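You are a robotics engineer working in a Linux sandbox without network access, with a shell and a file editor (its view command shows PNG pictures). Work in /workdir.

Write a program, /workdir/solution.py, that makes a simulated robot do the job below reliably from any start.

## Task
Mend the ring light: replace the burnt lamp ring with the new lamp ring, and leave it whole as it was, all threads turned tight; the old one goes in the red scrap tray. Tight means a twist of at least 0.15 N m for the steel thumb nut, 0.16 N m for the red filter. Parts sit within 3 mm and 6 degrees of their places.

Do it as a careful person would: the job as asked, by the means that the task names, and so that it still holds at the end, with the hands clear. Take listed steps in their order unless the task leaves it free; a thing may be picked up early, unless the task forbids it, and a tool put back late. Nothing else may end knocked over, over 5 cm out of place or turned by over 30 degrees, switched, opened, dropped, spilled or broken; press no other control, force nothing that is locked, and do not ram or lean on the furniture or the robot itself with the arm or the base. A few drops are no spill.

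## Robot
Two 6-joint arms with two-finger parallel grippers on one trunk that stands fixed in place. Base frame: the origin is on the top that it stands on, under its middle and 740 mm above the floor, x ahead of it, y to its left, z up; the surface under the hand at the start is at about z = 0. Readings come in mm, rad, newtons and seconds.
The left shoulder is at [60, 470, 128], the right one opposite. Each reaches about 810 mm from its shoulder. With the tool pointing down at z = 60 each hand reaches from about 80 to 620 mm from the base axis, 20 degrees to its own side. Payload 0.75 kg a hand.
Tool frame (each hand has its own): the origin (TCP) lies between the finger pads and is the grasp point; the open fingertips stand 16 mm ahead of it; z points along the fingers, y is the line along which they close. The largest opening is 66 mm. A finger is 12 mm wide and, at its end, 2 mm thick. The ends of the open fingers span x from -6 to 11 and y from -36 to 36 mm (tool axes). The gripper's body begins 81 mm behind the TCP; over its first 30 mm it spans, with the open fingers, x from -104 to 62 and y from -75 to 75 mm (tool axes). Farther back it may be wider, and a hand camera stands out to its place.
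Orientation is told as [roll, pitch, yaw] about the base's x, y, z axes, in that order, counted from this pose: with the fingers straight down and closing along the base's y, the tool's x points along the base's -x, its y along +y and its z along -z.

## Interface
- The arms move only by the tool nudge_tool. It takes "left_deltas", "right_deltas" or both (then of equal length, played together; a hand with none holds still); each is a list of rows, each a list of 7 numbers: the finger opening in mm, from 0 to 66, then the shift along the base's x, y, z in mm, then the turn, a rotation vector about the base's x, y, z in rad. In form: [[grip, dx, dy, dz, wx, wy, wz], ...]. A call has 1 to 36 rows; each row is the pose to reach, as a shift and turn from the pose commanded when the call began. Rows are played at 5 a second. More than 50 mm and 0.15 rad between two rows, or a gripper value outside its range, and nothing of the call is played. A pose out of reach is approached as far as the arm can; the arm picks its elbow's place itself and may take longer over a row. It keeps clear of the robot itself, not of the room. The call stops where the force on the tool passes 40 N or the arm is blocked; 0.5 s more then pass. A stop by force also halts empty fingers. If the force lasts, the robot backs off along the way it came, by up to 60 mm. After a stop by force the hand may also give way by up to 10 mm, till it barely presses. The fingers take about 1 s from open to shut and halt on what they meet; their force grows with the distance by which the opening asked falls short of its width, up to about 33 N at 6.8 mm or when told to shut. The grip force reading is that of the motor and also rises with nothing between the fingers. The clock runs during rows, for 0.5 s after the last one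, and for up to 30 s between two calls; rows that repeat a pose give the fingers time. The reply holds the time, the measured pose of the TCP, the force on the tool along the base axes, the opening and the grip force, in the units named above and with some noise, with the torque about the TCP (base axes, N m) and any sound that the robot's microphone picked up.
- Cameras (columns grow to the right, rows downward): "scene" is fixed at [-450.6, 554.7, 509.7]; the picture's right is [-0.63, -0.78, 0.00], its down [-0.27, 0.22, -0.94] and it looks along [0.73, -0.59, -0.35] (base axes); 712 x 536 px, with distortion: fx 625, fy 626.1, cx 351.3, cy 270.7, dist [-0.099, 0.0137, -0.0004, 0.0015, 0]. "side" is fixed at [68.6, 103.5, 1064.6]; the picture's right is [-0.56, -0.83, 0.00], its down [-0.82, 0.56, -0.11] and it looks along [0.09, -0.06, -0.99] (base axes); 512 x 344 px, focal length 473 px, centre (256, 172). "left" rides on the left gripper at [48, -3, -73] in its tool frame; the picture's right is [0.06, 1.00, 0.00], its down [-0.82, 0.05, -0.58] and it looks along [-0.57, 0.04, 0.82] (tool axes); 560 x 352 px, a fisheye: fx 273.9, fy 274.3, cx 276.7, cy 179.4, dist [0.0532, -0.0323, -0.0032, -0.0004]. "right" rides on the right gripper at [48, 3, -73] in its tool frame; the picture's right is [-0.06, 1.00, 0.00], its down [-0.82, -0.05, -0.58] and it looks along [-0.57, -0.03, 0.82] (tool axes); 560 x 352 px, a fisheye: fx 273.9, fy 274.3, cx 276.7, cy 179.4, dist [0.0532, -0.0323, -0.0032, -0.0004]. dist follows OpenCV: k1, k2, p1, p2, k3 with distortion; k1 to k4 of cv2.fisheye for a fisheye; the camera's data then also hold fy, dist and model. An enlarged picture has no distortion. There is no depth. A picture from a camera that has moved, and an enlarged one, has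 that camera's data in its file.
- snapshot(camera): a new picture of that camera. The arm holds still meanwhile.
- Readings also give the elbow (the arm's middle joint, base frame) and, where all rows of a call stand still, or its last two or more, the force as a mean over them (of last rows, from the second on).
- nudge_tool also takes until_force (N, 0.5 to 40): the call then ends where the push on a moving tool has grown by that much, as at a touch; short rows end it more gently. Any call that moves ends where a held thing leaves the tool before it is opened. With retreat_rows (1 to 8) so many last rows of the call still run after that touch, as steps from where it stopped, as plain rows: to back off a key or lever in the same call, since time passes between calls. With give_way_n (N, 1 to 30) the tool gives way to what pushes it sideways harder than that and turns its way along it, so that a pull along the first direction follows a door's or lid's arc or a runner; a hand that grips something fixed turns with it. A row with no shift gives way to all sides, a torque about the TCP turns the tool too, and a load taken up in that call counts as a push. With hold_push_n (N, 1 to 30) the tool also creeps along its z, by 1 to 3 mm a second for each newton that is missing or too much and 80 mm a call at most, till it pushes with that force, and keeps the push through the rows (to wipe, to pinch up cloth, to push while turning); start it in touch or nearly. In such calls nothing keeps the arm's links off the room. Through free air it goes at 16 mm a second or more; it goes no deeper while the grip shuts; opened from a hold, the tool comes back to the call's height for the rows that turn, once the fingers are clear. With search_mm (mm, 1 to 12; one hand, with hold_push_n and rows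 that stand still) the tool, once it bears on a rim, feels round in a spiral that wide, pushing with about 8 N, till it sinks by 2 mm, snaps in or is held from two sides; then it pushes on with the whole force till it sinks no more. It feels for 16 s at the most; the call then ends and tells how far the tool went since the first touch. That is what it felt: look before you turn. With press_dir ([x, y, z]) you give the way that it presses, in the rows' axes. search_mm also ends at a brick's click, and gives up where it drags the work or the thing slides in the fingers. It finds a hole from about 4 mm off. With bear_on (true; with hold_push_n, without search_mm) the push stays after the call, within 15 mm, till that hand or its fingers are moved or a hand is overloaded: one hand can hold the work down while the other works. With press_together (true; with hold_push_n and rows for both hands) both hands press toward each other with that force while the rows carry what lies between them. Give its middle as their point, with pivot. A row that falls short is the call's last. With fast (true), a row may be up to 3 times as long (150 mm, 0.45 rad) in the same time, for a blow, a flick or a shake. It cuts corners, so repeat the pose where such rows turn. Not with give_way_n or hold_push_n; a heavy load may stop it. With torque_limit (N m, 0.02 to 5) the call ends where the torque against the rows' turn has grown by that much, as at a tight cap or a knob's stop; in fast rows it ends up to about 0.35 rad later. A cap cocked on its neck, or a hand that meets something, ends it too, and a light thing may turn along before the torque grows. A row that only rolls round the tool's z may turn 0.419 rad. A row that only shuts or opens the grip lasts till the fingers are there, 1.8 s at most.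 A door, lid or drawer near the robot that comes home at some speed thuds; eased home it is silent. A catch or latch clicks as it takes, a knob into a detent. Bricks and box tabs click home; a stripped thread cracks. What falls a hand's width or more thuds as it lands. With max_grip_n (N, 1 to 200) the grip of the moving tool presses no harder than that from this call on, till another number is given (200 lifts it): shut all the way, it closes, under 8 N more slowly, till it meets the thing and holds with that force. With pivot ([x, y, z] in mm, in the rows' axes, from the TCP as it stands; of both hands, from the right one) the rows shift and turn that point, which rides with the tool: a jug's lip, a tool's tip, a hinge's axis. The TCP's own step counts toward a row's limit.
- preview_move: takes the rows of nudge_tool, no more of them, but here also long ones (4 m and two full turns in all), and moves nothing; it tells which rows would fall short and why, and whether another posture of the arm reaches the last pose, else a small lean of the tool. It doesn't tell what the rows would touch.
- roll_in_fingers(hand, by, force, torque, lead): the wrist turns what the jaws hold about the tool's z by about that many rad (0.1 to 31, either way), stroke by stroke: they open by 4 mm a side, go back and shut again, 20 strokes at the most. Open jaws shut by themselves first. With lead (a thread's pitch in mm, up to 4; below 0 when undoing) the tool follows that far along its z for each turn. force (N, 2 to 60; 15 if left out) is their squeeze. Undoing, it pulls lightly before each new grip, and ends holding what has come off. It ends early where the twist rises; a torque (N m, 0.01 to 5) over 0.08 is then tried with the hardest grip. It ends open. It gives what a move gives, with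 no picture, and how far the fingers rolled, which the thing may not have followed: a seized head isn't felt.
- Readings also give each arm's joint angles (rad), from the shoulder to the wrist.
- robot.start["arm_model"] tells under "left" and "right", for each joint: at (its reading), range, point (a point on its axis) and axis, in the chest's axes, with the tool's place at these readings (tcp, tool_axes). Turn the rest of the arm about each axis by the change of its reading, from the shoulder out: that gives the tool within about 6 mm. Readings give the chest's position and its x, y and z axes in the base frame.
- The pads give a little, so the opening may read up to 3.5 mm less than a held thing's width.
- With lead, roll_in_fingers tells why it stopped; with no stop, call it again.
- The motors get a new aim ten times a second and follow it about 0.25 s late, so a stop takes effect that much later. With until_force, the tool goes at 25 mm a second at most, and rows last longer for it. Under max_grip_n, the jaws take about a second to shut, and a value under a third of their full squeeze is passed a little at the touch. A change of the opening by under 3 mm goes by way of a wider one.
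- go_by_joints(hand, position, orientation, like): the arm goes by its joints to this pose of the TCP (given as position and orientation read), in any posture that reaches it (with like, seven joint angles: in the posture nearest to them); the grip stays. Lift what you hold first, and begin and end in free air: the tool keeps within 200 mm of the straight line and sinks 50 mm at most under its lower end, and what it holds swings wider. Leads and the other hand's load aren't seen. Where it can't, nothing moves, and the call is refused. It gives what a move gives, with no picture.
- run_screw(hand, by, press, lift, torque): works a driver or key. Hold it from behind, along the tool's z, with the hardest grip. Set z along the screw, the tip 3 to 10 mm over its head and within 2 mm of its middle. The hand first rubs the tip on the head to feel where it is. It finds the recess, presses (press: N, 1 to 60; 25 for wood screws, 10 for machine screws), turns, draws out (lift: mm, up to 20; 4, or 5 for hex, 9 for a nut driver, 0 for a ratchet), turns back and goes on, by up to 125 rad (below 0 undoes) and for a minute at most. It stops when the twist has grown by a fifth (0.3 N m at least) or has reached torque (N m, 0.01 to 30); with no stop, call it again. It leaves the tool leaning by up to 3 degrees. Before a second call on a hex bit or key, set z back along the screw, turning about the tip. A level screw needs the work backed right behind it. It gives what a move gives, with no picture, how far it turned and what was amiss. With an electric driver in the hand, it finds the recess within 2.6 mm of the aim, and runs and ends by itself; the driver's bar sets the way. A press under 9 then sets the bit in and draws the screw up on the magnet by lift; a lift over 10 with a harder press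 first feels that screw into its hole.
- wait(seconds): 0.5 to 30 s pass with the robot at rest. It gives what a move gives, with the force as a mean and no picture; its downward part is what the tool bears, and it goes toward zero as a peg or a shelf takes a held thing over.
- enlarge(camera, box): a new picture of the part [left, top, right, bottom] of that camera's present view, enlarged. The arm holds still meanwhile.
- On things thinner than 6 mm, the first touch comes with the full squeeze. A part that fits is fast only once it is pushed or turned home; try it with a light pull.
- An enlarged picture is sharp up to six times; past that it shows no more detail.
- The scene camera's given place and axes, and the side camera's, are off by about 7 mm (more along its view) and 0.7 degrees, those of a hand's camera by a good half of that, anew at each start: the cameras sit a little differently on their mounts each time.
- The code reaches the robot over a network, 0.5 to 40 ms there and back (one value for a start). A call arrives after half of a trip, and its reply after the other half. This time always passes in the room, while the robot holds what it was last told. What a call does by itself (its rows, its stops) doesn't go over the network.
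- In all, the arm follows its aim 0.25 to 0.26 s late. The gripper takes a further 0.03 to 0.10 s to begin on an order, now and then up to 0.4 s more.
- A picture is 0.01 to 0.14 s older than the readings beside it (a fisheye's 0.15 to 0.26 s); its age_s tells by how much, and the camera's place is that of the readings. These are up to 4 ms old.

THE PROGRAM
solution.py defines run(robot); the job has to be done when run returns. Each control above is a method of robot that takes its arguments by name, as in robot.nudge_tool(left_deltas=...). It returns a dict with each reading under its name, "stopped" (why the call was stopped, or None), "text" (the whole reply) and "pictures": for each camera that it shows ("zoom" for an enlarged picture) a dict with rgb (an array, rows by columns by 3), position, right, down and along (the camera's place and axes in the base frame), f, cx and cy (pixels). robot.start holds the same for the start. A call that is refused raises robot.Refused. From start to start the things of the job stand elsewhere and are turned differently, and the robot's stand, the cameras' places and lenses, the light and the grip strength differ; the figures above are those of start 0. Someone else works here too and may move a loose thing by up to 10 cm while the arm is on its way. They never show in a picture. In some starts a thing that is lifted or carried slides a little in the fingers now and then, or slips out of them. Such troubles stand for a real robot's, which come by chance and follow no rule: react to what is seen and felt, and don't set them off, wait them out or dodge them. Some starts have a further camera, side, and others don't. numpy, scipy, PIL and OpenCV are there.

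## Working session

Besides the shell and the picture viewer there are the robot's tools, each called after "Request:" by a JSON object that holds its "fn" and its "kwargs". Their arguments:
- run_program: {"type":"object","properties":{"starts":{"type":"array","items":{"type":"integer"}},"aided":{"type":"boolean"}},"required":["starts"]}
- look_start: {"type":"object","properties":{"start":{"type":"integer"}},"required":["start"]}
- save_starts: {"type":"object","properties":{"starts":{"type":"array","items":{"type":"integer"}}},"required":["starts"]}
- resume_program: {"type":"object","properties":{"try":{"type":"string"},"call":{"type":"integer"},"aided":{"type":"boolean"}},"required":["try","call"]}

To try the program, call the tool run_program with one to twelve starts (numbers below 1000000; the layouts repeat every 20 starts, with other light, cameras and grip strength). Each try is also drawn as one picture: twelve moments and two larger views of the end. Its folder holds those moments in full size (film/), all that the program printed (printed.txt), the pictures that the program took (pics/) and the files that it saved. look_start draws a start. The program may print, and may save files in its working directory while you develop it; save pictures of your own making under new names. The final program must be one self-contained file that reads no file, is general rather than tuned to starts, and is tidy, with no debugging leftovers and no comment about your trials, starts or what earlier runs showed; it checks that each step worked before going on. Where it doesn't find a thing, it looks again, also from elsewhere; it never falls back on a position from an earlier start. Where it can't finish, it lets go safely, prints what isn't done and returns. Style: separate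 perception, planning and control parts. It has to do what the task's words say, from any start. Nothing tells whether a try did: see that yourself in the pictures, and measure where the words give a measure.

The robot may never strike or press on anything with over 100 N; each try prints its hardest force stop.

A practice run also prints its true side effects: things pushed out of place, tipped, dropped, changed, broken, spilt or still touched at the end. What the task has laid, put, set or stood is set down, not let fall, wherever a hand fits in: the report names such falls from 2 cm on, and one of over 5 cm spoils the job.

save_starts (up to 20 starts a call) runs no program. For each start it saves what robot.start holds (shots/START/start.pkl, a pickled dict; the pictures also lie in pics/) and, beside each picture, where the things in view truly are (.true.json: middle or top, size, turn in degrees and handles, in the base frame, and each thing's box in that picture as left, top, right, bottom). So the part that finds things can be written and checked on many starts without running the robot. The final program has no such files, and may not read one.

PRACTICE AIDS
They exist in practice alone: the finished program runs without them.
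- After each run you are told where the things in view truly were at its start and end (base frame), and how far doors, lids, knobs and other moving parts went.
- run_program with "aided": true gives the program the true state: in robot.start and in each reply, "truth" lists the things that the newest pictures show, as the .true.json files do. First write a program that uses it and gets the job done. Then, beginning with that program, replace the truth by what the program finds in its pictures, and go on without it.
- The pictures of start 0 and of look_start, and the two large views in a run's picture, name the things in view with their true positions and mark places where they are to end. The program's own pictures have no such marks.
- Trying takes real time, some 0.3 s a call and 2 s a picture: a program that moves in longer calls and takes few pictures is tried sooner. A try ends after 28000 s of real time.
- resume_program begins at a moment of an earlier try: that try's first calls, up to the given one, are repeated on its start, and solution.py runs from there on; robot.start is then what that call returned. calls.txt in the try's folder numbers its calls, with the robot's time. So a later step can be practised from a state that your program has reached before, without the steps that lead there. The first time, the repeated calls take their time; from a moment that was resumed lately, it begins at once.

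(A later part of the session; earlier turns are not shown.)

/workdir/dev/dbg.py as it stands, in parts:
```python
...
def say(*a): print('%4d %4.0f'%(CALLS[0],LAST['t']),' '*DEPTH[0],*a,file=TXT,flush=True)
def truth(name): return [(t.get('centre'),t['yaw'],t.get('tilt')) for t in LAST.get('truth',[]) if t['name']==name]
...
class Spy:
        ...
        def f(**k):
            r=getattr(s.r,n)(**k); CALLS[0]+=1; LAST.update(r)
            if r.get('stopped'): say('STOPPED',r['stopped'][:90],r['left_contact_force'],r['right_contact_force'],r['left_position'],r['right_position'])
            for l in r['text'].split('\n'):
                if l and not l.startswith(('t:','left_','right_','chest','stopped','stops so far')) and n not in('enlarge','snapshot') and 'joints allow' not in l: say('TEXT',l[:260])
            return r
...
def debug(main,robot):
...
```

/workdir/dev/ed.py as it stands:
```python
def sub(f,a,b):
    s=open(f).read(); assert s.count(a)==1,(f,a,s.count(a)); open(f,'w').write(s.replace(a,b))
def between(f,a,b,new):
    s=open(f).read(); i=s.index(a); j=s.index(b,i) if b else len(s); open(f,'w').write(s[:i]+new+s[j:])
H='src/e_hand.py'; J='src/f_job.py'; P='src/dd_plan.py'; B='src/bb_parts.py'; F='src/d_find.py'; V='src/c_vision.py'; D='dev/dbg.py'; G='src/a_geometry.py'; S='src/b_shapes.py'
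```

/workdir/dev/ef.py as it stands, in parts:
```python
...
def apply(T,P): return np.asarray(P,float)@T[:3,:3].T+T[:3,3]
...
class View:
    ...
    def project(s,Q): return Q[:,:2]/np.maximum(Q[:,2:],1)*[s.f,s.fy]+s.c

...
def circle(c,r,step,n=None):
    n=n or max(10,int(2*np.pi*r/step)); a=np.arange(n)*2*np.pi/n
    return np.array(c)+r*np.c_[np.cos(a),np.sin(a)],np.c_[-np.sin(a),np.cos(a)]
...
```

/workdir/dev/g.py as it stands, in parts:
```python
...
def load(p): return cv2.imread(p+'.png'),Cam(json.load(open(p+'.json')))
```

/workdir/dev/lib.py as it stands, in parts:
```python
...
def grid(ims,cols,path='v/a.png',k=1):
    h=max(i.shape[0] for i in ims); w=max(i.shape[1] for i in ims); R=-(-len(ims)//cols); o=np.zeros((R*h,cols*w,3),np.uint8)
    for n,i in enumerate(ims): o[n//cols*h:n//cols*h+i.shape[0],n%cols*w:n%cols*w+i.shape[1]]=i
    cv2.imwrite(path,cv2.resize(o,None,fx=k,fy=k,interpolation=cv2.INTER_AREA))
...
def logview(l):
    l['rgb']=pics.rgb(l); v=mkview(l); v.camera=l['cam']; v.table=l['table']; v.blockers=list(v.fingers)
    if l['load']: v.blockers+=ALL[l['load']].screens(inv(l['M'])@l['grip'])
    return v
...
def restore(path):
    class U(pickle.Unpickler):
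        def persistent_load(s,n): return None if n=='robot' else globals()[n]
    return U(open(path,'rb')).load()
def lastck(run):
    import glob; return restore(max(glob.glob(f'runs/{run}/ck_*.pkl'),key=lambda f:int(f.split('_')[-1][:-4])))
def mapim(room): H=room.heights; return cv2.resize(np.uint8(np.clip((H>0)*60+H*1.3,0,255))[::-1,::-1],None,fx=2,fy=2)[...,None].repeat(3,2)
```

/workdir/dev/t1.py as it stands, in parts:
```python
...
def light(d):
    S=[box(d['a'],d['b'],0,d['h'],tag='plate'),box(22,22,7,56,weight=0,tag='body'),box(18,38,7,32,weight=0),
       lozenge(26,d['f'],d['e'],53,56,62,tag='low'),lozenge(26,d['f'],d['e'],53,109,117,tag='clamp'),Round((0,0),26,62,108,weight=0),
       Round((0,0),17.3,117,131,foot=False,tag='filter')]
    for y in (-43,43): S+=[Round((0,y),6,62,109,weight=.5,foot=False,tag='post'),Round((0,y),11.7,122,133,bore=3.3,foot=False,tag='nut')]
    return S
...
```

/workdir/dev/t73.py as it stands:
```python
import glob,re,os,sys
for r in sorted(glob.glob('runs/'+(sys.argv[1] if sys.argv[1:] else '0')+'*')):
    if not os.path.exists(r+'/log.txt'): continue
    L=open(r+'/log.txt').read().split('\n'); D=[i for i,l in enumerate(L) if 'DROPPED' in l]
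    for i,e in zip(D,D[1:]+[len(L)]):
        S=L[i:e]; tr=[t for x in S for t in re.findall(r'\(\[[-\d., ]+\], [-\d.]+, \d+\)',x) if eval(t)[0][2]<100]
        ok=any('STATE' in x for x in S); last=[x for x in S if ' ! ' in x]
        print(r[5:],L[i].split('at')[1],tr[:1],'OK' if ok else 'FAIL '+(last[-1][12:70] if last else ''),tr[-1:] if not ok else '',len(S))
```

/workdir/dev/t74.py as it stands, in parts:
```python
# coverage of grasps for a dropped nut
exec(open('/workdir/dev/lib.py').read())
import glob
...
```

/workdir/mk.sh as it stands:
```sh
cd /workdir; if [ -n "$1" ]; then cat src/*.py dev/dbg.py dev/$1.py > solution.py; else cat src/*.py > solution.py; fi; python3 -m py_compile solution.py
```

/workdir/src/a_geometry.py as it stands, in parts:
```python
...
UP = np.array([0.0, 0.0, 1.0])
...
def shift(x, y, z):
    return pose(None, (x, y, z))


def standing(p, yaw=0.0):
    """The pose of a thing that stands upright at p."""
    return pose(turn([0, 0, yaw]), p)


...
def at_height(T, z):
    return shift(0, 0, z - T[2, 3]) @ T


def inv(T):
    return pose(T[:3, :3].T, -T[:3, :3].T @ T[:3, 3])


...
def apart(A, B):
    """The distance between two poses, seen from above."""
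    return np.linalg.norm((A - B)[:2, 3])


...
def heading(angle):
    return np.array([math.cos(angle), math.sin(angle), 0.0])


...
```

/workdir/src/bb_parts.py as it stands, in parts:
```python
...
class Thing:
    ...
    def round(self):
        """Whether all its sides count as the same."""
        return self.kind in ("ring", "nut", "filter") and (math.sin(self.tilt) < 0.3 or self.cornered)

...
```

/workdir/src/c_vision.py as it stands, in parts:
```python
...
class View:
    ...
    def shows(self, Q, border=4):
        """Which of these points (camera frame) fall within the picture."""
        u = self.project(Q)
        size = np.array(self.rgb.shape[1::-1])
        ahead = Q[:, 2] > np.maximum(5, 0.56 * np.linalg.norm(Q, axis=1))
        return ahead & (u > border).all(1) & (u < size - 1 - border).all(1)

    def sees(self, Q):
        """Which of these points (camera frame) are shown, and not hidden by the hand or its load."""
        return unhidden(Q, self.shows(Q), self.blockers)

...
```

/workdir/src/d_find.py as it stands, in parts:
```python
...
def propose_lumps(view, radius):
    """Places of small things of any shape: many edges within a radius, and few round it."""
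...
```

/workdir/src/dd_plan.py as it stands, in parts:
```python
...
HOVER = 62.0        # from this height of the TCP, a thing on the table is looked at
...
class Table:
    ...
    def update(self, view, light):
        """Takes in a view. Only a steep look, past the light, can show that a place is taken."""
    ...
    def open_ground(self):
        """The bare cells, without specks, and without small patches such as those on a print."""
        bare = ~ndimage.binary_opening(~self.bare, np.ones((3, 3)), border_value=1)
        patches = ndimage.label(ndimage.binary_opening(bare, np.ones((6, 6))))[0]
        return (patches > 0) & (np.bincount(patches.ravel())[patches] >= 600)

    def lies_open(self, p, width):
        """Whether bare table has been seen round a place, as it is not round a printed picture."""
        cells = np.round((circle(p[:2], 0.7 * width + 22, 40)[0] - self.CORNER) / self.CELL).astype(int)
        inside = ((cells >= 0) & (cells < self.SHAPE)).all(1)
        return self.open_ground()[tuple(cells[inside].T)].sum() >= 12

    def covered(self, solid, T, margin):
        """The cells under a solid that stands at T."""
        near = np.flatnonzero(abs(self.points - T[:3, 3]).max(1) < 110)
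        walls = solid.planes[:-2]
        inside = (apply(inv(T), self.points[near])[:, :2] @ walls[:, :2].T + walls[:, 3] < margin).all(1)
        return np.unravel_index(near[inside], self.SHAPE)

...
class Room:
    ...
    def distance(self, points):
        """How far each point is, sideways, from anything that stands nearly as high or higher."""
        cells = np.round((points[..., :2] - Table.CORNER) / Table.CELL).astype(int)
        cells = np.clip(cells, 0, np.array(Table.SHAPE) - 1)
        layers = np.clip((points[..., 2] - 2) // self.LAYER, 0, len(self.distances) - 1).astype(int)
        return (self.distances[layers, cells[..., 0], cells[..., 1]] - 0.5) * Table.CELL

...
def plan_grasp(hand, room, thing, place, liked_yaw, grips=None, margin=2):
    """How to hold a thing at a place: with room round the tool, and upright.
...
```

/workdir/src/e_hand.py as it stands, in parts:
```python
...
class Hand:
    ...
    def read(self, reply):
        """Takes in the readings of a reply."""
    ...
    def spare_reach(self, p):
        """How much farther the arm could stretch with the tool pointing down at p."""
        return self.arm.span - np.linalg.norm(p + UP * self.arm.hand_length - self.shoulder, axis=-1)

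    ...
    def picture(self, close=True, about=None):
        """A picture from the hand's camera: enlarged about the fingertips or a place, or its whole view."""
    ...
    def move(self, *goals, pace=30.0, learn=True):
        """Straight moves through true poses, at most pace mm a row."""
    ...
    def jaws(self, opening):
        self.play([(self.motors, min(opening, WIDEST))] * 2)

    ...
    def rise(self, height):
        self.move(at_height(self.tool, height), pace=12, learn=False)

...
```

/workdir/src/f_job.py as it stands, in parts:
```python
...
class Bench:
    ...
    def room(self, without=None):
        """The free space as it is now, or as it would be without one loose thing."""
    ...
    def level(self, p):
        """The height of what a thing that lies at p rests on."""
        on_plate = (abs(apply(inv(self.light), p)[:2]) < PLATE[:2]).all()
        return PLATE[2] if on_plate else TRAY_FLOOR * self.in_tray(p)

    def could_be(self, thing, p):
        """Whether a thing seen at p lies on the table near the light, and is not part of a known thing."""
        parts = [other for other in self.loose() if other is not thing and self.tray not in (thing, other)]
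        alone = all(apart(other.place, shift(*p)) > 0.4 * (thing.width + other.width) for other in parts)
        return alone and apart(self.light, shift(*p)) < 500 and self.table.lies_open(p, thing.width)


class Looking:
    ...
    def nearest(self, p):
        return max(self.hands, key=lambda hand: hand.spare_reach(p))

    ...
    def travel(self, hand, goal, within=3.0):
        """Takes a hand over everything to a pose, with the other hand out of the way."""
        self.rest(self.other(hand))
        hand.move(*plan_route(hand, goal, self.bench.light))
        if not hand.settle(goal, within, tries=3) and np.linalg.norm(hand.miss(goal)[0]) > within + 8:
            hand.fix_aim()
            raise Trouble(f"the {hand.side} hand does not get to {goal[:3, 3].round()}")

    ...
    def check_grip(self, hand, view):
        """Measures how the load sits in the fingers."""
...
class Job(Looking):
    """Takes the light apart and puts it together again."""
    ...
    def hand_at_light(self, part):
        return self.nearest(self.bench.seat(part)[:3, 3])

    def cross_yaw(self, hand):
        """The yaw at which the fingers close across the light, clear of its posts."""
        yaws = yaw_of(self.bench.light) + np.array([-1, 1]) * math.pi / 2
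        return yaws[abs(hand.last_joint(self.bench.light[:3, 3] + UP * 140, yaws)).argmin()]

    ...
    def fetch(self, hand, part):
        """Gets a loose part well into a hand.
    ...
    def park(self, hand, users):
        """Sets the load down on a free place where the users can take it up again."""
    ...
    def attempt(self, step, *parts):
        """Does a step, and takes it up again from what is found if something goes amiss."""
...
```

```bash
cd /workdir; grep -v "ways\|push\|settle" runs/036_start156/log.txt | sed -E 's/, \(\[30[56].0, -12.*//; s/ +/ /g' | cut -c1-150
```

```text
 267 495 > fetch left left thumb nut
 268 499 travel left [185.3 50.3 200. ]/-70 [-1.1 -1.6 -1.8] 
 270 499 find left thumb nut None tilt 0.79 [([136.0, 200.0, 8.0], -69.0, 180)
 271 502 travel left [220.3 48.2 200. ]/-116 [-0.2 1. 0.1] 
 273 502 find left thumb nut None tilt 0.79 [([136.0, 200.0, 8.0], -69.0, 180)
 274 507 travel left [159.4 26.6 200. ]/-25 [ 1.4 -0.4 0.3] 
 276 507 find left thumb nut None tilt 0.79 [([136.0, 200.0, 8.0], -69.0, 180)
 276 507 > search left thumb nut
 277 511 travel left [184.3 129.3 250. ]/-66 [-1. -0.4 1. ] 
 290 511 find left thumb nut [ 609.3 -267.8 0. ]/-4 tilt 0.79 [([136.0, 200.0, 8.0], -69.0, 180)
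 292 526 travel right [ 341.8 -295.3 200. ]/21 [-0.3 -1.2 0.7] 
 294 526 find left thumb nut None tilt 0.79 [([136.0, 200.0, 8.0], -69.0, 180)
 295 530 travel right [ 341.8 -267.9 200. ]/-25 [-0.8 0.2 -0.1] 
 297 530 find left thumb nut None tilt 0.79 [([136.0, 200.0, 8.0], -69.0, 180)
 298 535 travel right [ 341.8 -323.2 200. ]/67 [0.6 0.6 0.2] 
 300 535 find left thumb nut None tilt 0.79 [([136.0, 200.0, 8.0], -69.0, 180)
 302 548 travel left [219.3 129.7 250. ]/-112 [-0.8 -0.6 0.8] 
 315 548 find left thumb nut [ 573.5 -118.5 0. ]/-124 tilt 0.79 [([136.0, 200.0, 8.0], -69.0, 180)
 317 566 travel right [ 341.8 -184.8 200. ]/35 [-1.2 0.5 -1.9] 
 319 566 find left thumb nut None tilt 0.79 [([136.0, 200.0, 8.0], -69.0, 180)
 320 569 travel right [ 341.8 -162.6 200. ]/-11 [-1.9 1.1 -0.2] 
 322 569 find left thumb nut [ 582.8 -153. 0. ]/-176 tilt 1.57 [([136.0, 200.0, 8.0], -69.0, 180)
 323 574 travel right [ 341.8 -207.9 200. ]/81 [ 0.2 0.3 -0.6] 
 325 574 find left thumb nut None tilt 1.57 [([136.0, 200.0, 8.0], -69.0, 180)
 327 582 travel left [160.2 103.8 250. ]/-21 [-1.2 -2.3 -0.3] 
 340 582 find left thumb nut [123.6 192.1 0. ]/-0 tilt 3.14 [([136.0, 200.0, 8.0], -69.0, 180)
 341 594 travel left [110.2 235. 200. ]/-73 [ 0.1 -0.5 0.4] 
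 343 594 find left thumb nut [123.7 187.9 0. ]/-0 tilt 3.14 [([136.0, 200.0, 8.0], -69.0, 180)
 344 598 travel left [145. 231.6 200. ]/-118 [-2.8 0.4 0.6] 
 346 598 find left thumb nut [122. 188.9 0. ]/0 tilt 3.14 [([136.0, 200.0, 8.0], -69.0, 180)
 347 603 travel left [ 83.4 212.4 200. ]/-27 [-0.6 0.1 0. ] 
 349 603 find left thumb nut [123.7 187.6 0. ]/-0 tilt 3.14 [([136.0, 200.0, 8.0], -69.0, 180)
 349 603 > pick_up left left thumb nut
 350 609 travel left [123.7 184.6 62. ]/-89 [ 2.7 -1.1 -1.6] 
 353 610 find left thumb nut [122.3 185.6 0. ]/-0 tilt 3.14 [([136.0, 200.0, 8.0], -69.0, 180)
 355 614 travel left [122.4 182.6 40.8]/-89 [-0.9 -0.7 -1.4] 
 357 614 find left thumb nut [123.8 186.4 0. ]/-0 tilt 3.14 [([136.0, 200.0, 8.0], -69.0, 180)
 363 621 grip [ -0. -0. -179.1 -0. 0.2 -3.5] w 22.2 at [122.1 187.5 35.7] [([135.0, 200.0, 44.0], -69.0, 180)
 363 621 > park left [left]
 364 624 travel left [151. 109. 170.]/-89 [0.6 3.3 2.6] 
 366 627 travel left [150.1 157. 62. ]/-89 [ 3.2 -1. -0.3] 
 367 627 grip [ -0. -0. -179.1 -0. 0.2 -3.5] w 22.2 at [146.8 161. 39.8] [([160.0, 173.0, 48.0], -70.0, 179)
 374 636 touch True -0.9 [0.2 2.7 8.3]
 378 638 find left thumb nut [150.6 158.7 0. ]/-0 tilt 3.14 [([162.0, 171.0, 8.0], -70.0, 180)
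 378 638 lower_to [150. 160. 0.]/-179 True
 378 638 > pick_up left left thumb nut
 379 646 travel left [141.9 158.5 62. ]/-179 [ 0.2 -2.4 2.8] lean 0.60
 382 647 find left thumb nut [149.9 158.3 0. ]/0 tilt 3.14 [([162.0, 171.0, 8.0], -70.0, 180)
 384 651 travel left [141.3 158.1 40.8]/-179 [-0.4 -0.8 0.2] lean 0.60
 386 651 find left thumb nut [150. 158.6 0. ]/-0 tilt 3.14 [([162.0, 171.0, 8.0], -70.0, 180)
 391 657 grip [44.5 -0. 0. 0. 4.7 -4.4] w 22.4 at [161.2 157. 38.3] [([161.0, 170.0, 43.0], -71.0, 180)
 391 657 > park left [left]
 393 668 travel left [155.1 180.5 170. ]/1 [0.6 0.7 1. ] lean 0.78
 395 674 travel left [121. 179.8 62. ]/1 [-2.9 -2.6 -2.5] lean 0.78
 396 674 grip [44.5 -0. 0. 0. 4.7 -4.4] w 22.4 at [133. 182.7 41.7] [([143.0, 196.0, 53.0], 94.0, 101)
 401 680 touch True 1.2 [-1. 0.7 4.6]
 405 683 find left thumb nut [128.5 178.7 0. ]/90 tilt 1.57 [([138.0, 192.0, 12.0], 90.0, 90)
 405 683 lower_to [130. 180. 0.]/91 True
 405 683 > pick_up left left thumb nut
 406 690 travel left [137.2 178.7 62. ]/-0 [ 1.3 -0.5 0.8] lean 0.60
 409 691 find left thumb nut [127.6 179.7 0. ]/92 tilt 1.57 [([138.0, 192.0, 12.0], 90.0, 90)
 412 695 travel left [136.3 180. 40.8]/2 [-0.4 -1. -0.3] lean 0.60
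 414 695 find left thumb nut [127.5 178.9 0. ]/91 tilt 1.57 [([138.0, 192.0, 12.0], 90.0, 90)
 419 702 grip [44.5 -0. 0. 0. 6.2 -1. ] w 22.1 at [116.9 179.3 43.4] [([139.0, 192.0, 47.0], 91.0, 89)
 419 702 > park left [left]
 420 708 travel left [168.8 138.5 170. ]/-49 [ 0.7 -1.9 6.4] lean 0.78
 425 718 travel left [146.3 164.2 62. ]/-49 [ 0.7 -4.7 3.8] lean 0.78
 426 718 grip [44.5 -0. 0. 0. 6.2 -1. ] w 22.1 at [149.2 165. 36.9] [([160.0, 180.0, 42.0], 24.0, 13)
 429 723 touch True 3.8 [-0.5 2.2 6.3]
 433 726 find left thumb nut [148.9 166.7 0. ]/-0 tilt 0.00 [([158.0, 181.0, 8.0], 23.0, 0)
 433 726 lower_to [150. 160. 0.]/41 True
 433 726 > pick_up left left thumb nut
 437 736 travel left [148.9 163.9 62. ]/-89 [-2. -0.5 -0.3] 
 440 738 find left thumb nut [145.8 168.6 0. ]/0 tilt 0.00 [([158.0, 181.0, 8.0], 23.0, 0)
 442 741 travel left [145.9 165.8 40.8]/-89 [-0.8 -1. 0.3] 
 444 741 find left thumb nut [145.9 168.2 0. ]/0 tilt 0.00 [([158.0, 181.0, 8.0], 23.0, 0)
 449 747 grip [ 0. -0. -0. 0.2 1. 2.6] w 22.5 at [147.2 166.9 36.7] [([160.0, 180.0, 43.0], 23.0, 0)
 449 747 > park left [left]
 450 753 travel left [238.2 179.2 170. ]/-179 [-2.4 1.1 3.4] 
 453 757 travel left [286.2 180.1 62. ]/-179 [ 0.8 2.9 -0.6] 
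 454 757 grip [0.1 0. 0. 0.1 1.2 2.9] w 22.5 at [289.3 177.2 46.5] [([301.0, 184.0, 53.0], -68.0, 1)
 460 765 touch True 1.8 [-0.9 1.3 8.2]
 463 768 find left thumb nut [290.5 179.6 0. ]/-89 [([302.0, 186.0, 8.0], -68.0, 0)
 463 768 lower_to [290. 180. 0.]/-89 True
 463 768 cpu 59.613286072
```

```bash
cd /workdir; cat > /tmp/e.py <<'EOF'
exec(open('/workdir/dev/ed.py').read())
between(P,'''    def lies_open''','''    def covered''','''    def openness(self, p, width):
        """The share of bare table round a thing. There is little of it round a printed picture."""
        cells = np.round((circle(p[:2], 0.7 * width + 22, 40)[0] - self.CORNER) / self.CELL).astype(int)
        inside = ((cells >= 0) & (cells < self.SHAPE)).all(1)
        return self.open_ground()[tuple(cells[inside].T)].sum() / len(cells)

''')
sub(J,'''        return alone and apart(self.light, shift(*p)) < 500 and self.table.lies_open(p, thing.width)
''','''        near, least = apart(self.light, shift(*p)) < 480, 0.5 if thing.kind == "nut" else 0.3
        return alone and near and self.table.openness(p, thing.width) >= least
''')
EOF
python3 /tmp/e.py; cat > dev/e13.py <<'EOF'
def main(robot):
    j=Job(robot); b=j.bench; j.attempt(j.survey); dice=np.random.default_rng(int(abs(robot.start['left_position'][0]*10+robot.start['right_position'][1])))
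    nut=b.parts[5+dice.integers(2)]; j.attempt(j.dismantle,nut); hand=j.hand_at_light(nut); todo=[0]
    low=lambda:[t for t in truth('steel thumb nut') if t[0][2]<40]
    def step(part):
        j.fetch(hand,part)
        if todo[0]:
            kind=todo[0]; todo[0]=0; room=b.room(); ghost=replace(nut,cornered=True)
            for n in range(20000):
                if n==6000: kind='light'
                a=heading(dice.uniform(0,6.3))
                p={'light':b.light[:3,3]+a*dice.uniform(45,85),'mast':b.mast[:3,3]+a*dice.uniform(68,90),'far':b.light[:3,3]+a*dice.uniform(100,300),'tray':b.tray.place[:3,3]+a*dice.uniform(20,50),'high':b.light[:3,3]+a*dice.uniform(60,90)}[kind]; p[2]=b.level(p)
                if kind=='far' and j.nearest(p).spare_reach(p+UP*62)>0 or room.distance(p+UP*12)<9: continue
                g=plan_grasp(hand,room,ghost,standing(p),j.cross_yaw(hand),margin=5)
                if g: break
            j.travel(hand,at_height(g.tool,HOVER),4); hand.move(shift(0,0,60 if kind=='high' else 12)@g.tool,pace=8)
            hand.jaws(36); hand.rise(90); hand.jaws(0); hand.picture(); say('DROPPED at',p,kind); print('dropped',kind,CALLS[0],low()); j.check_grip(hand,hand.picture())
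        j.park(hand,{hand}); say('STATE',nut.tilt,truth('steel thumb nut')); print('recovered',CALLS[0],low())
    for k in ('light',dice.choice(['mast','far','tray']),'high','high'): todo[0]=str(k); j.attempt(step,nut)
def run(robot): debug(main,robot)
EOF
sh mk.sh e13; grep -n lies_open -r src dev/dbg.py dev/sim.py
```

```text
(no output)
```

Request:
{"fn": "run_program", "kwargs": {"starts": [1,2,3,4,5,6,7,8,9,10,156,158], "aided": true}}

```text
start 1: the program ran to its end; ended at 887 s after 619 calls; force stops 0; side effects: none; picture: runs/037_start1/film.png
truly, at the start (base frame, mm): lamp ring middle [226.0, -146.0, 7.0], turned -85.0 degrees; reflector ring middle [260.0, 30.0, 82.0], turned -90.0 degrees; diffuser ring middle [260.0, 30.0, 93.0], turned -90.0 degrees; polariser ring middle [260.0, 30.0, 103.0], turned -90.0 degrees; lamp clamp middle [260.0, 30.0, 113.0], turned -90.0 degrees; steel thumb nut middle [260.0, 73.0, 125.0], turned -90.0 degrees; steel thumb nut middle [260.0, -13.0, 125.0], turned -90.0 degrees; red filter middle [260.0, 30.0, 124.0], turned -90.0 degrees; burnt lamp ring middle [260.0, 30.0, 69.0], turned -90.0 degrees; red scrap tray top [230.0, -270.0, 4.0], turned -90.0 degrees; ring light leaflet middle [443.0, 60.0, 133.0], turned -97.0 degrees; scrap tray middle [230.0, -270.0, 14.0], turned -90.0 degrees
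truly, at the end (base frame, mm): lamp ring middle [226.0, -146.0, 7.0], turned -85.0 degrees; reflector ring middle [260.0, 30.0, 82.0], turned -90.0 degrees; diffuser ring middle [260.0, 30.0, 93.0], turned -90.0 degrees; polariser ring middle [260.0, 30.0, 103.0], turned -90.0 degrees; lamp clamp middle [260.0, 30.0, 113.0], turned -90.0 degrees; steel thumb nut middle [260.0, 73.0, 125.0], turned -90.0 degrees; steel thumb nut middle [147.0, -167.0, 8.0], turned -179.0 degrees; red filter middle [260.0, 30.0, 124.0], turned -90.0 degrees; burnt lamp ring middle [260.0, 30.0, 69.0], turned -90.0 degrees; red scrap tray top [230.0, -270.0, 4.0], turned -90.0 degrees; scrap tray middle [230.0, -270.0, 14.0], turned -90.0 degrees; ring light leaflet middle [443.0, 60.0, 133.0], turned -97.0 degrees; notebook middle [550.0, 490.0, 7.0], turned -82.0 degrees
dropped light 110 [([232.0, -22.0, 16.0], 26.0, 0)]
Amiss: the right thumb nut is not in the fingers.
recovered 294 [([146.0, -167.0, 8.0], 95.0, 0)]
dropped light 310 [([180.0, 48.0, 8.0], 13.0, 0)]
Amiss: the right thumb nut is not in the fingers.
recovered 386 [([145.0, -167.0, 8.0], -67.0, 0)]
dropped high 403 [([243.0, -54.0, 8.0], -74.0, 0)]
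Amiss: the right thumb nut is not in the fingers.
recovered 495 [([146.0, -165.0, 8.0], -165.0, 0)]
dropped high 513 [([165.0, -1.0, 8.0], -70.0, 180)]
Amiss: the right thumb nut is not in the fingers.
recovered 619 [([147.0, -167.0, 8.0], -179.0, 0)]

start 2: the simulator could not run this start; take another

start 3: the simulator could not run this start; take another

start 4: the simulator could not run this start; take another

start 5: the program ran to its end; ended at 426 s after 271 calls; force stops 0; side effects: none; picture: runs/037_start5/film.png
truly, at the start (base frame, mm): lamp ring middle [292.0, -44.0, 7.0], turned 163.0 degrees; reflector ring middle [260.0, 80.0, 82.0], turned -90.0 degrees; diffuser ring middle [260.0, 80.0, 93.0], turned -90.0 degrees; polariser ring middle [260.0, 80.0, 103.0], turned -90.0 degrees; lamp clamp middle [260.0, 80.0, 113.0], turned -90.0 degrees; steel thumb nut middle [260.0, 123.0, 125.0], turned -90.0 degrees; steel thumb nut middle [260.0, 37.0, 125.0], turned -90.0 degrees; red filter middle [260.0, 80.0, 124.0], turned -90.0 degrees; burnt lamp ring middle [260.0, 80.0, 69.0], turned -90.0 degrees; red scrap tray top [230.0, -220.0, 4.0], turned -90.0 degrees; ring light leaflet middle [507.0, 196.0, 133.0], turned -78.0 degrees; scrap tray middle [230.0, -220.0, 14.0], turned -90.0 degrees
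truly, at the end (base frame, mm): lamp ring middle [292.0, -44.0, 7.0], turned 163.0 degrees; reflector ring middle [260.0, 80.0, 82.0], turned -90.0 degrees; diffuser ring middle [260.0, 80.0, 93.0], turned -90.0 degrees; polariser ring middle [260.0, 80.0, 103.0], turned -90.0 degrees; lamp clamp middle [260.0, 80.0, 113.0], turned -90.0 degrees; steel thumb nut middle [263.0, 149.0, 9.0], turned -158.0 degrees; steel thumb nut middle [260.0, 37.0, 125.0], turned -90.0 degrees; red filter middle [260.0, 80.0, 124.0], turned -90.0 degrees; burnt lamp ring middle [260.0, 80.0, 69.0], turned -90.0 degrees; red scrap tray top [230.0, -220.0, 4.0], turned -90.0 degrees; ring light leaflet middle [507.0, 196.0, 133.0], turned -78.0 degrees; scrap tray middle [230.0, -220.0, 14.0], turned -90.0 degrees; pen pot middle [600.0, -420.0, 49.0], turned -90.0 degrees
dropped light 114 [([263.0, 149.0, 9.0], -158.0, 12)]
Amiss: the left thumb nut is not in the fingers.
Amiss: no hand can get at the left thumb nut.
Amiss: no hand can get at the left thumb nut.
Amiss: no hand can get at the left thumb nut.
Amiss: no hand can get at the left thumb nut.
Amiss: no hand can get at the left thumb nut.
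CRASH Trouble('this step failed again and again')

start 6: the simulator could not run this start; take another

start 7: the simulator could not run this start; take another

start 8: the program ran to its end; ended at 341 s after 208 calls; force stops 0; side effects: none; picture: runs/037_start8/film.png
truly, at the start (base frame, mm): lamp ring middle [279.0, -201.0, 7.0], turned -133.0 degrees; reflector ring middle [360.0, -20.0, 82.0], turned -90.0 degrees; diffuser ring middle [360.0, -20.0, 93.0], turned -90.0 degrees; polariser ring middle [360.0, -20.0, 103.0], turned -90.0 degrees; lamp clamp middle [360.0, -20.0, 113.0], turned -90.0 degrees; steel thumb nut middle [360.0, 23.0, 125.0], turned -90.0 degrees; steel thumb nut middle [360.0, -63.0, 125.0], turned -90.0 degrees; red filter middle [360.0, -20.0, 124.0], turned -90.0 degrees; burnt lamp ring middle [360.0, -20.0, 69.0], turned -90.0 degrees; red scrap tray top [330.0, -320.0, 4.0], turned -90.0 degrees; scrap tray middle [330.0, -320.0, 14.0], turned -90.0 degrees; ring light leaflet middle [619.0, 15.0, 133.0], turned -94.0 degrees
truly, at the end (base frame, mm): lamp ring middle [279.0, -201.0, 7.0], turned -133.0 degrees; reflector ring middle [360.0, -20.0, 82.0], turned -90.0 degrees; diffuser ring middle [360.0, -20.0, 93.0], turned -90.0 degrees; polariser ring middle [360.0, -20.0, 103.0], turned -90.0 degrees; lamp clamp middle [360.0, -20.0, 113.0], turned -90.0 degrees; steel thumb nut middle [359.0, 53.0, 8.0], turned 6.0 degrees; steel thumb nut middle [360.0, -63.0, 125.0], turned -90.0 degrees; red filter middle [360.0, -20.0, 124.0], turned -90.0 degrees; burnt lamp ring middle [360.0, -20.0, 69.0], turned -90.0 degrees; red scrap tray top [330.0, -320.0, 4.0], turned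 -90.0 degrees; ring light leaflet middle [619.0, 15.0, 133.0], turned -94.0 degrees; scrap tray middle [330.0, -320.0, 14.0], turned -90.0 degrees
dropped light 149 [([359.0, 53.0, 8.0], 6.0, 0)]
Amiss: the left thumb nut is not in the fingers.
Amiss: the left thumb nut could not be picked up.
Amiss: the left thumb nut could not be picked up.
Amiss: the left thumb nut could not be picked up.
Amiss: the left thumb nut could not be picked up.
Amiss: the left thumb nut could not be picked up.
CRASH Trouble('this step failed again and again')

start 9: the simulator could not run this start; take another

start 10: the simulator could not run this start; take another

start 156: the simulator could not run this start; take another

start 158: the simulator could not run this start; take another
```

```bash
cd /workdir; ls -d runs/037*; ls runs/037_start2 2>/dev/null; for r in 8 5; do awk '/DROPPED/{f=1} f' runs/037_start$r/log.txt | grep -v "ways\|push\|settle" | sed -E 's/, \(\[[0-9.]*, [-0-9.]*, 125.*//; s/ +/ /g' | cut -c1-130 | head -52; echo; done
```

```text
runs/037_start1
runs/037_start10
runs/037_start156
runs/037_start158
runs/037_start2
runs/037_start3
runs/037_start4
runs/037_start5
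runs/037_start6
runs/037_start7
runs/037_start8
runs/037_start9
ck_124.pkl
ck_34.pkl
ck_410.pkl
log.txt
pics
printed.txt
solution.py
 149 260 DROPPED at [361.4 72. 0. ] light
 150 260 ! check_grip the left thumb nut is not in the fingers
 150 260 > clear_hands
 152 263 > locate left thumb nut
 153 266 travel left [363.4 35.3 170. ]/-90 [ 0.4 1.4 -1.7] 
 155 268 sight 0.73 [-0.2 0.4 -0. -0.4 0.7 1.4]
 155 268 lift left thumb nut None 
 155 268 > search left thumb nut
 156 271 travel left [334.2 115.4 250. ]/-53 [-0.8 -0.7 -0.2] 
 169 271 find left thumb nut [ 595. -225.1 0. ]/42 tilt 1.57 [([359.0, 53.0, 8.0], 6.0, 0)
 171 287 travel right [ 453. -253.7 200. ]/24 [ 1.5 -1.4 -0. ] 
 173 287 find left thumb nut None tilt 1.57 [([359.0, 53.0, 8.0], 6.0, 0)
 174 291 travel right [ 453. -226.6 200. ]/-22 [ 0.1 -0.6 0.2] 
 176 291 find left thumb nut None tilt 1.57 [([359.0, 53.0, 8.0], 6.0, 0)
 177 296 travel right [ 453. -281.4 200. ]/70 [-1.3 2.3 0.4] 
 179 296 find left thumb nut None tilt 1.57 [([359.0, 53.0, 8.0], 6.0, 0)
 181 304 travel left [368.3 123.7 250. ]/-99 [ 0.7 -0. 0.4] 
 194 304 find left thumb nut [363.1 66. 0. ]/0 tilt 0.00 [([359.0, 53.0, 8.0], 6.0, 0)
 195 316 travel left [336.7 102.5 200. ]/-54 [-0.9 -1.4 -0.8] 
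 197 316 find left thumb nut [361.8 65.8 0. ]/-0 tilt 0.00 [([359.0, 53.0, 8.0], 6.0, 0)
 198 320 travel left [370.9 110.3 200. ]/-100 [-1.3 -0.1 1.3] 
 200 320 find left thumb nut [362.1 64.4 0. ]/0 tilt 0.00 [([359.0, 53.0, 8.0], 6.0, 0)
 201 325 travel left [318.6 72.5 200. ]/-8 [1.4 1.8 0.9] 
 203 325 find left thumb nut [364.7 65. 0. ]/-0 tilt 0.00 [([359.0, 53.0, 8.0], 6.0, 0)
 203 325 > fetch left left thumb nut
 203 325 > pick_up left left thumb nut
 204 332 travel left [364.7 73.6 62. ]/90 [1.9 1.2 1.5] lean 0.52
 207 333 find left thumb nut [362.9 64.7 0. ]/-0 tilt 0.00 [([359.0, 53.0, 8.0], 6.0, 0)
 207 333 > pick_up left left thumb nut
 207 333 > pick_up left left thumb nut
 207 333 > pick_up left left thumb nut
 207 333 > pick_up left left thumb nut
 207 333 > pick_up left left thumb nut
 207 333 > pick_up left left thumb nut
 207 333 > pick_up left left thumb nut
 207 333 > pick_up left left thumb nut
 207 333 > pick_up left left thumb nut
 207 333 ! fetch the left thumb nut could not be picked up
 207 333 > clear_hands
 208 341 > fetch left left thumb nut
 208 341 > pick_up left left thumb nut
 208 341 > pick_up left left thumb nut
 208 341 > pick_up left left thumb nut
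 208 341 > pick_up left left thumb nut
 208 341 > pick_up left left thumb nut
 208 341 > pick_up left left thumb nut
 208 341 > pick_up left left thumb nut
 208 341 > pick_up left left thumb nut
 208 341 > pick_up left left thumb nut
 208 341 > pick_up left left thumb nut
 208 341 ! fetch the left thumb nut could not be picked up
 208 341 > clear_hands

 114 224 DROPPED at [261.8 156.4 0. ] light
 115 224 ! check_grip the left thumb nut is not in the fingers
 115 224 > clear_hands
 117 228 > locate left thumb nut
 118 235 travel left [259.6 129.4 170. ]/-84 [-0.6 -0.7 -0.3] 
 120 236 sight 0.72 [-0.5 0.2 0.1 -0.3 -0. 1.8]
 120 236 lift left thumb nut None 
 120 236 > search left thumb nut
 121 240 travel left [233.2 201.2 250. ]/-53 [ 0.2 -0.5 -0.4] 
 134 240 find left thumb nut None tilt 0.00 [([263.0, 149.0, 9.0], -158.0, 12)
 135 250 travel left [267.1 209.9 250. ]/-99 [-0.2 -0.6 0.9] 
 148 250 find left thumb nut None tilt 0.00 [([263.0, 149.0, 9.0], -158.0, 12)
 149 263 travel left [215.8 170.8 250. ]/-7 [-0. 0.4 0.4] 
 162 263 find left thumb nut None tilt 0.00 [([263.0, 149.0, 9.0], -158.0, 12)
 163 273 travel left [200. 110. 290.]/-35 [0.8 0.4 0. ] 
 176 273 find left thumb nut [-12.1 -85.1 0. ]/137 tilt 0.79 [([263.0, 149.0, 9.0], -158.0, 12)
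 177 282 travel left [290. 210. 320.]/-0 [-0. -0.2 -1.9] 
 188 282 find left thumb nut [264.7 155.5 0. ]/-0 tilt 0.00 [([263.0, 149.0, 9.0], -158.0, 12)
 189 291 travel left [237.7 191.4 200. ]/-53 [ 1.3 -0.2 0.2] 
 191 291 find left thumb nut [262.7 157.2 0. ]/0 tilt 0.00 [([263.0, 149.0, 9.0], -158.0, 12)
 192 295 travel left [271.7 199.9 200. ]/-99 [-2.1 -0.6 0.4] 
 194 295 find left thumb nut [261.7 155.2 0. ]/0 tilt 0.00 [([263.0, 149.0, 9.0], -158.0, 12)
 195 300 travel left [220.1 161.1 200. ]/-7 [-0.3 0.2 0.7] 
 197 300 find left thumb nut [266.2 158.4 0. ]/-104 tilt 0.79 [([263.0, 149.0, 9.0], -158.0, 12)
 197 300 > fetch left left thumb nut
 198 304 travel left [238.9 194.2 200. ]/-53 [-0.6 1. -1.4] 
 200 304 find left thumb nut [261.7 155.6 0. ]/-0 tilt 0.00 [([263.0, 149.0, 9.0], -158.0, 12)
 201 307 travel left [272.8 202.9 200. ]/-98 [ 2. -0.5 1. ] 
 203 307 find left thumb nut [262.9 156.5 0. ]/0 tilt 0.00 [([263.0, 149.0, 9.0], -158.0, 12)
 204 312 travel left [221.5 163.8 200. ]/-7 [-0.2 -0.2 -0.2] 
 206 312 find left thumb nut [264.8 157.9 0. ]/-92 tilt 0.79 [([263.0, 149.0, 9.0], -158.0, 12)
 206 312 > pick_up left left thumb nut
 207 319 travel left [264.1 164.7 62. ]/-84 [ 0.1 1.2 -0.6] lean 0.65
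 210 320 find left thumb nut [262.5 149. 0. ]/-166 tilt 0.79 [([263.0, 149.0, 9.0], -158.0, 12)
 211 326 travel left [236. 185.3 200. ]/-54 [ 0.6 -0.8 0.3] 
 213 326 find left thumb nut [261.9 157. 0. ]/0 tilt 0.00 [([263.0, 149.0, 9.0], -158.0, 12)
 214 330 travel left [270.1 193.3 200. ]/-100 [-0.1 -0.5 -0.2] 
 216 330 find left thumb nut [261.1 155.2 0. ]/0 tilt 0.00 [([263.0, 149.0, 9.0], -158.0, 12)
 217 335 travel left [217.9 155.3 200. ]/-8 [ 0.1 0.8 -0. ] 
 219 335 find left thumb nut None tilt 0.00 [([263.0, 149.0, 9.0], -158.0, 12)
 219 335 ! fetch no hand can get at the left thumb nut
 219 335 > clear_hands
 219 335 > fetch left left thumb nut
 219 335 > pick_up left left thumb nut
 220 342 travel left [260.4 162. 62. ]/-84 [ 0.1 -0.6 -1.3] lean 0.65
 223 343 find left thumb nut [263.4 149.4 0. ]/-163 tilt 0.79 [([263.0, 149.0, 9.0], -158.0, 12)
 224 349 travel left [236.8 185.7 200. ]/-54 [1.7 0.1 1.4] 
 226 349 find left thumb nut [262.3 157. 0. ]/0 tilt 0.00 [([263.0, 149.0, 9.0], -158.0, 12)
 227 352 travel left [270.9 193.8 200. ]/-100 [ 0.4 -0.7 1.2] 
 229 352 find left thumb nut [261.2 155.3 0. ]/0 tilt 0.00 [([263.0, 149.0, 9.0], -158.0, 12)
 230 357 travel left [218.8 155.6 200. ]/-8 [-0.3 1.2 0.2] 
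 232 357 find left thumb nut None tilt 0.00 [([263.0, 149.0, 9.0], -158.0, 12)
```

```bash
cd /workdir; for r in runs/037*; do echo "$r $(tail -1 $r/log.txt | cut -c1-60) $(stat -c %y $r/log.txt | cut -c12-19) $(ls $r/pics | wc -l)"; grep -v "not in the fingers" $r/printed.txt | tail -3 | cut -c1-200; done; python3 dev/t73.py 037 | cut -c1-190; free -g | head -2
```

```text
runs/037_start1  619  887  cpu 184.84334666499998 13:03:28 586
recovered 495 [([146.0, -165.0, 8.0], -165.0, 0)]
dropped high 513 [([165.0, -1.0, 8.0], -70.0, 180)]
recovered 619 [([147.0, -167.0, 8.0], -179.0, 0)]
runs/037_start10  620  843      ways [ 265. -101.] e12 t1.6 [ 285.2 -106.7    13:07:01 742
recovered 289 [([258.0, 233.0, 8.0], -54.0, 0)]
Amiss: stopped in row 20 (left hand): the held thing left the tool; the commanded pose is now the measured one.
Amiss: the right thumb nut was not found.
runs/037_start156  591  756    find right thumb nut [509.1 185.1   0. ]/-160 t 13:07:01 780
recovered 205 [([305.0, -123.0, 8.0], 86.0, 0)]
dropped tray 220 [([208.0, -282.0, 12.0], 53.0, 0)]
Amiss: the right thumb nut was not found.
runs/037_start158  624  875      ways [-21. -77.] e23 t0.8 [-19.9 -69.8   0. ] 13:07:01 724
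recovered 294 [([270.0, 227.0, 8.0], 47.0, 0)]
dropped mast 311 [([-45.0, 86.0, 8.0], 174.0, 0)]
Amiss: the right thumb nut was not found.
runs/037_start2  577  659      ways [362.  94.] e0 t0.0 None 13:07:01 858
dropped light 121 [([348.0, -16.0, 16.0], 135.0, 0)]
Amiss: the right thumb nut was not found.
runs/037_start3  668  879      ways [389. 116.] e20 t0.8 [353.5 142.4   0. ] 13:07:00 746
dropped high 306 [([417.0, 106.0, 8.0], 97.0, 180)]
recovered 412 [([245.0, 174.0, 8.0], 95.0, 0)]
dropped high 429 [([-322.0, 156.0, -727.0], 153.0, 95)]
runs/037_start4  584  789    > search left thumb nut 13:06:59 738
dropped light 111 [([196.0, 135.0, 12.0], -63.0, 90)]
recovered 190 [([313.0, 230.0, 8.0], -15.0, 0)]
dropped light 206 [([201.0, 83.0, 12.0], -90.0, 90)]
runs/037_start5  271  426  cpu 101.134206413 12:53:11 296
Amiss: no hand can get at the left thumb nut.
Amiss: no hand can get at the left thumb nut.
CRASH Trouble('this step failed again and again')
runs/037_start6  649  962    find right thumb nut [291.2 250.4   0. ]/161  [ 13:07:00 706
recovered 339 [([295.0, 235.0, 8.0], 19.0, 0)]
dropped high 356 [([275.0, 197.0, 8.0], 85.0, 180)]
recovered 645 [([296.0, 236.0, 8.0], 60.0, 0)]
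runs/037_start7  605  790    travel left [390.8 188.5 200. ]/-88 [ 0.9 -1.   13:06:57 796
dropped light 109 [([381.0, 115.0, 11.0], 12.0, 44)]
recovered 356 [([372.0, 187.0, 8.0], -108.0, 0)]
dropped mast 371 [([38.0, 72.0, 11.0], 138.0, 50)]
runs/037_start8  208  341  cpu 79.364600866 12:50:16 146
Amiss: the left thumb nut could not be picked up.
Amiss: the left thumb nut could not be picked up.
CRASH Trouble('this step failed again and again')
runs/037_start9  722  998    push [-0.3  0.1 -0.7] [297.6 228.6  22.2] yaw - 13:07:00 730
dropped light 120 [([363.0, 152.0, 11.0], 128.0, 45)]
Amiss: the right thumb nut could not be picked up.
Amiss: the right thumb nut could not be picked up.
037_start1  [242.1  -2.3   8. ] light ['([232.0, -22.0, 16.0], 26.0, 0)'] OK  190
037_start1  [184.8  65.3   0. ] light ['([180.0, 48.0, 8.0], 13.0, 0)'] OK  86
037_start1  [254.2 -34.8   0. ] high ['([243.0, -54.0, 8.0], -74.0, 0)'] OK  102
037_start1  [177.2  53.5   0. ] high ['([165.0, -1.0, 8.0], -70.0, 180)'] OK  104
037_start10  [271.7  88.3   0. ] light ['([280.0, 103.0, 8.0], -70.0, 0)'] OK  88
037_start10  [129.4  86.4   0. ] light ['([144.0, 97.0, 8.0], -65.0, 0)'] OK  406
037_start156  [178.3  29.    0. ] light ['([190.0, 37.0, 8.0], -13.0, 0)'] OK  102
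037_start156  [ 206.9 -287.8    4. ] tray ['([208.0, -282.0, 12.0], 53.0, 0)'] FAIL ! search the right thumb nut was not found ['([208.0, -282.0, 12.0], 53.0, 0)'] 367
037_start158  [140.1  64.1   0. ] light ['([131.0, 68.0, 8.0], 69.0, 0)'] OK  177
037_start158  [-33.8  78.3   0. ] mast ['([-45.0, 86.0, 8.0], 174.0, 0)'] FAIL ! search the right thumb nut was not found ['([-45.0, 86.0, 8.0], 174.0, 0)'] 306
037_start2  [371.5 -17.9   8. ] light ['([348.0, -16.0, 16.0], 135.0, 0)'] FAIL ! search the right thumb nut was not found ['([348.0, -16.0, 16.0], 135.0, 0)'] 452
037_start3  [247.2  45.8   0. ] light ['([237.0, 55.0, 8.0], -59.0, 0)'] OK  87
037_start3  [454.6   2.5   0. ] far ['([442.0, -1.0, 8.0], 49.0, 0)'] OK  99
037_start3  [370.3 104.4   0. ] high ['([417.0, 106.0, 8.0], 97.0, 180)'] OK  117
037_start3  [257.2  70.7   0. ] high ['([-323.0, 156.0, -728.0], 155.0, 90)'] FAIL  check_grip the left thumb nut is not in the fingers ['([-323.0, 156.0, -728.0], 155.0, 90)'] 235
037_start4  [208.4 129.9   0. ] light ['([196.0, 135.0, 12.0], -63.0, 90)'] OK  92
037_start4  [185.5  86.7   0. ] light ['([201.0, 83.0, 12.0], -90.0, 90)'] FAIL  check_grip the left thumb nut is not in the fingers ['([315.0, 235.0, 12.0], -179.0, 90)'] 380
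037_start5  [261.8 156.4   0. ] light ['([263.0, 149.0, 9.0], -158.0, 12)'] FAIL  fetch no hand can get at the left thumb nut ['([263.0, 149.0, 9.0], -158.0, 12)'] 177
037_start6  [183.2 114.8   0. ] light ['([190.0, 105.0, 8.0], 106.0, 0)'] OK  87
037_start6  [61.5 46.5  0. ] mast ['([71.0, 40.0, 11.0], -53.0, 44)'] OK  147
037_start6  [272.5 174.8   0. ] high ['([275.0, 197.0, 8.0], 85.0, 180)'] OK  285
037_start7  [360.9 110.4   0. ] light ['([381.0, 115.0, 11.0], 12.0, 44)'] OK  251
037_start7  [25.5 62.3  0. ] mast ['([38.0, 72.0, 11.0], 138.0, 50)'] FAIL  ! travel the right hand does not get to [270. -20. 290.] ['([38.0, 72.0, 11.0], 138.0, 50)'] 223
037_start8  [361.4  72.    0. ] light ['([359.0, 53.0, 8.0], 6.0, 0)'] FAIL  fetch the left thumb nut could not be picked up ['([359.0, 53.0, 8.0], 6.0, 0)'] 126
037_start9  [353.1 155.4   0. ] light ['([363.0, 152.0, 11.0], 128.0, 45)'] FAIL  fetch the right thumb nut could not be picked up ['([312.0, 233.0, 51.0], -113.0, 45)'] 593
               total        used        free      shared  buff/cache   available
Mem:               3           0           2           0           0           3
```

```bash
cd /workdir; cat > dev/t75.py <<'EOF'
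# where does the nut search lose the true nut?
exec(open('/workdir/dev/lib.py').read())
import glob
ims=[]
for spec in sys.argv[1:]:
    run,a,z=spec.split(':'); a,z=int(a),int(z)
    L=pics.load('runs/'+run); cks=sorted(glob.glob(f'runs/{run}/ck_*.pkl'),key=lambda f:int(f.split('_')[-1][:-4]))
    j=restore([c for c in cks if int(c.split('_')[-1][:-4])<=a+8][-1]); b=j.bench; nut=[p for p in b.parts[5:7] if p not in b.mounted][0]; nut.place=None
    for l in L:
        if not(a<l['n']<z and l['model']=='fisheye'): continue
        tr=[t for t in l['truth'] if t['name']=='steel thumb nut' and t['centre'][2]<40]; cl=[t for t in l['truth'] if t['name']=='lamp clamp']
        if not tr: continue
        p=np.array(tr[0]['centre'],float); 
        if cl: off=b.light[:3,3]-np.array(cl[0]['centre'])*[1,1,0]
        p=p+off; v=logview(l); b.table.update(v,b.light); b.room()
        Q=apply(inv(v.camera),[p]); S=propose_lumps(v,11.4); W=[s for s in S if j.nearest(s).spare_reach(s)>-80 and b.could_be(nut,s)]
        rk=lambda S:next((i for i,s in enumerate(S) if np.linalg.norm((s-p)[:2])<22),None)
        print(run[4:],l['n'],'seen',v.sees(Q)[0],'rank',rk(S),'wanted',rk(W),len(W),'open %.2f'%b.table.openness(p,22.8))
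        if v.shows(Q)[0]:
            u=v.project(Q)[0]; im=cv2.getRectSubPix(v.rgb[...,::-1].copy(),(70,70),tuple(map(float,u))); im=cv2.resize(im,None,fx=2,fy=2); cv2.putText(im,'%s %d'%(run[9:],l['n']),(2,12),0,.4,(0,255,255),1); ims.append(im)
grid(ims,9)
EOF
OMP_NUM_THREADS=1 python3 dev/t75.py 037_start156:220:440 037_start158:311:540 037_start2:121:340 037_start7:371:605 2>&1 | cut -c1-100 | grep -v "seen False"
```

```text
Traceback (most recent call last):
  File "/workdir/dev/t75.py", line 7, in <module>
    L=pics.load('runs/'+run); cks=sorted(glob.glob(f'runs/{run}/ck_*.pkl'),key=lambda f:int(f.split(
  File "/workdir/dev/pics.py", line 4, in load
    L=pickle.load(open(run+'/log.pkl','rb')); F=sorted((f for f in glob.glob(run+'/pics/*.png') if n
                  ~~~~^^^^^^^^^^^^^^^^^^^^^
FileNotFoundError: [Errno 2] No such file or directory: 'runs/037_start156/log.pkl'
```

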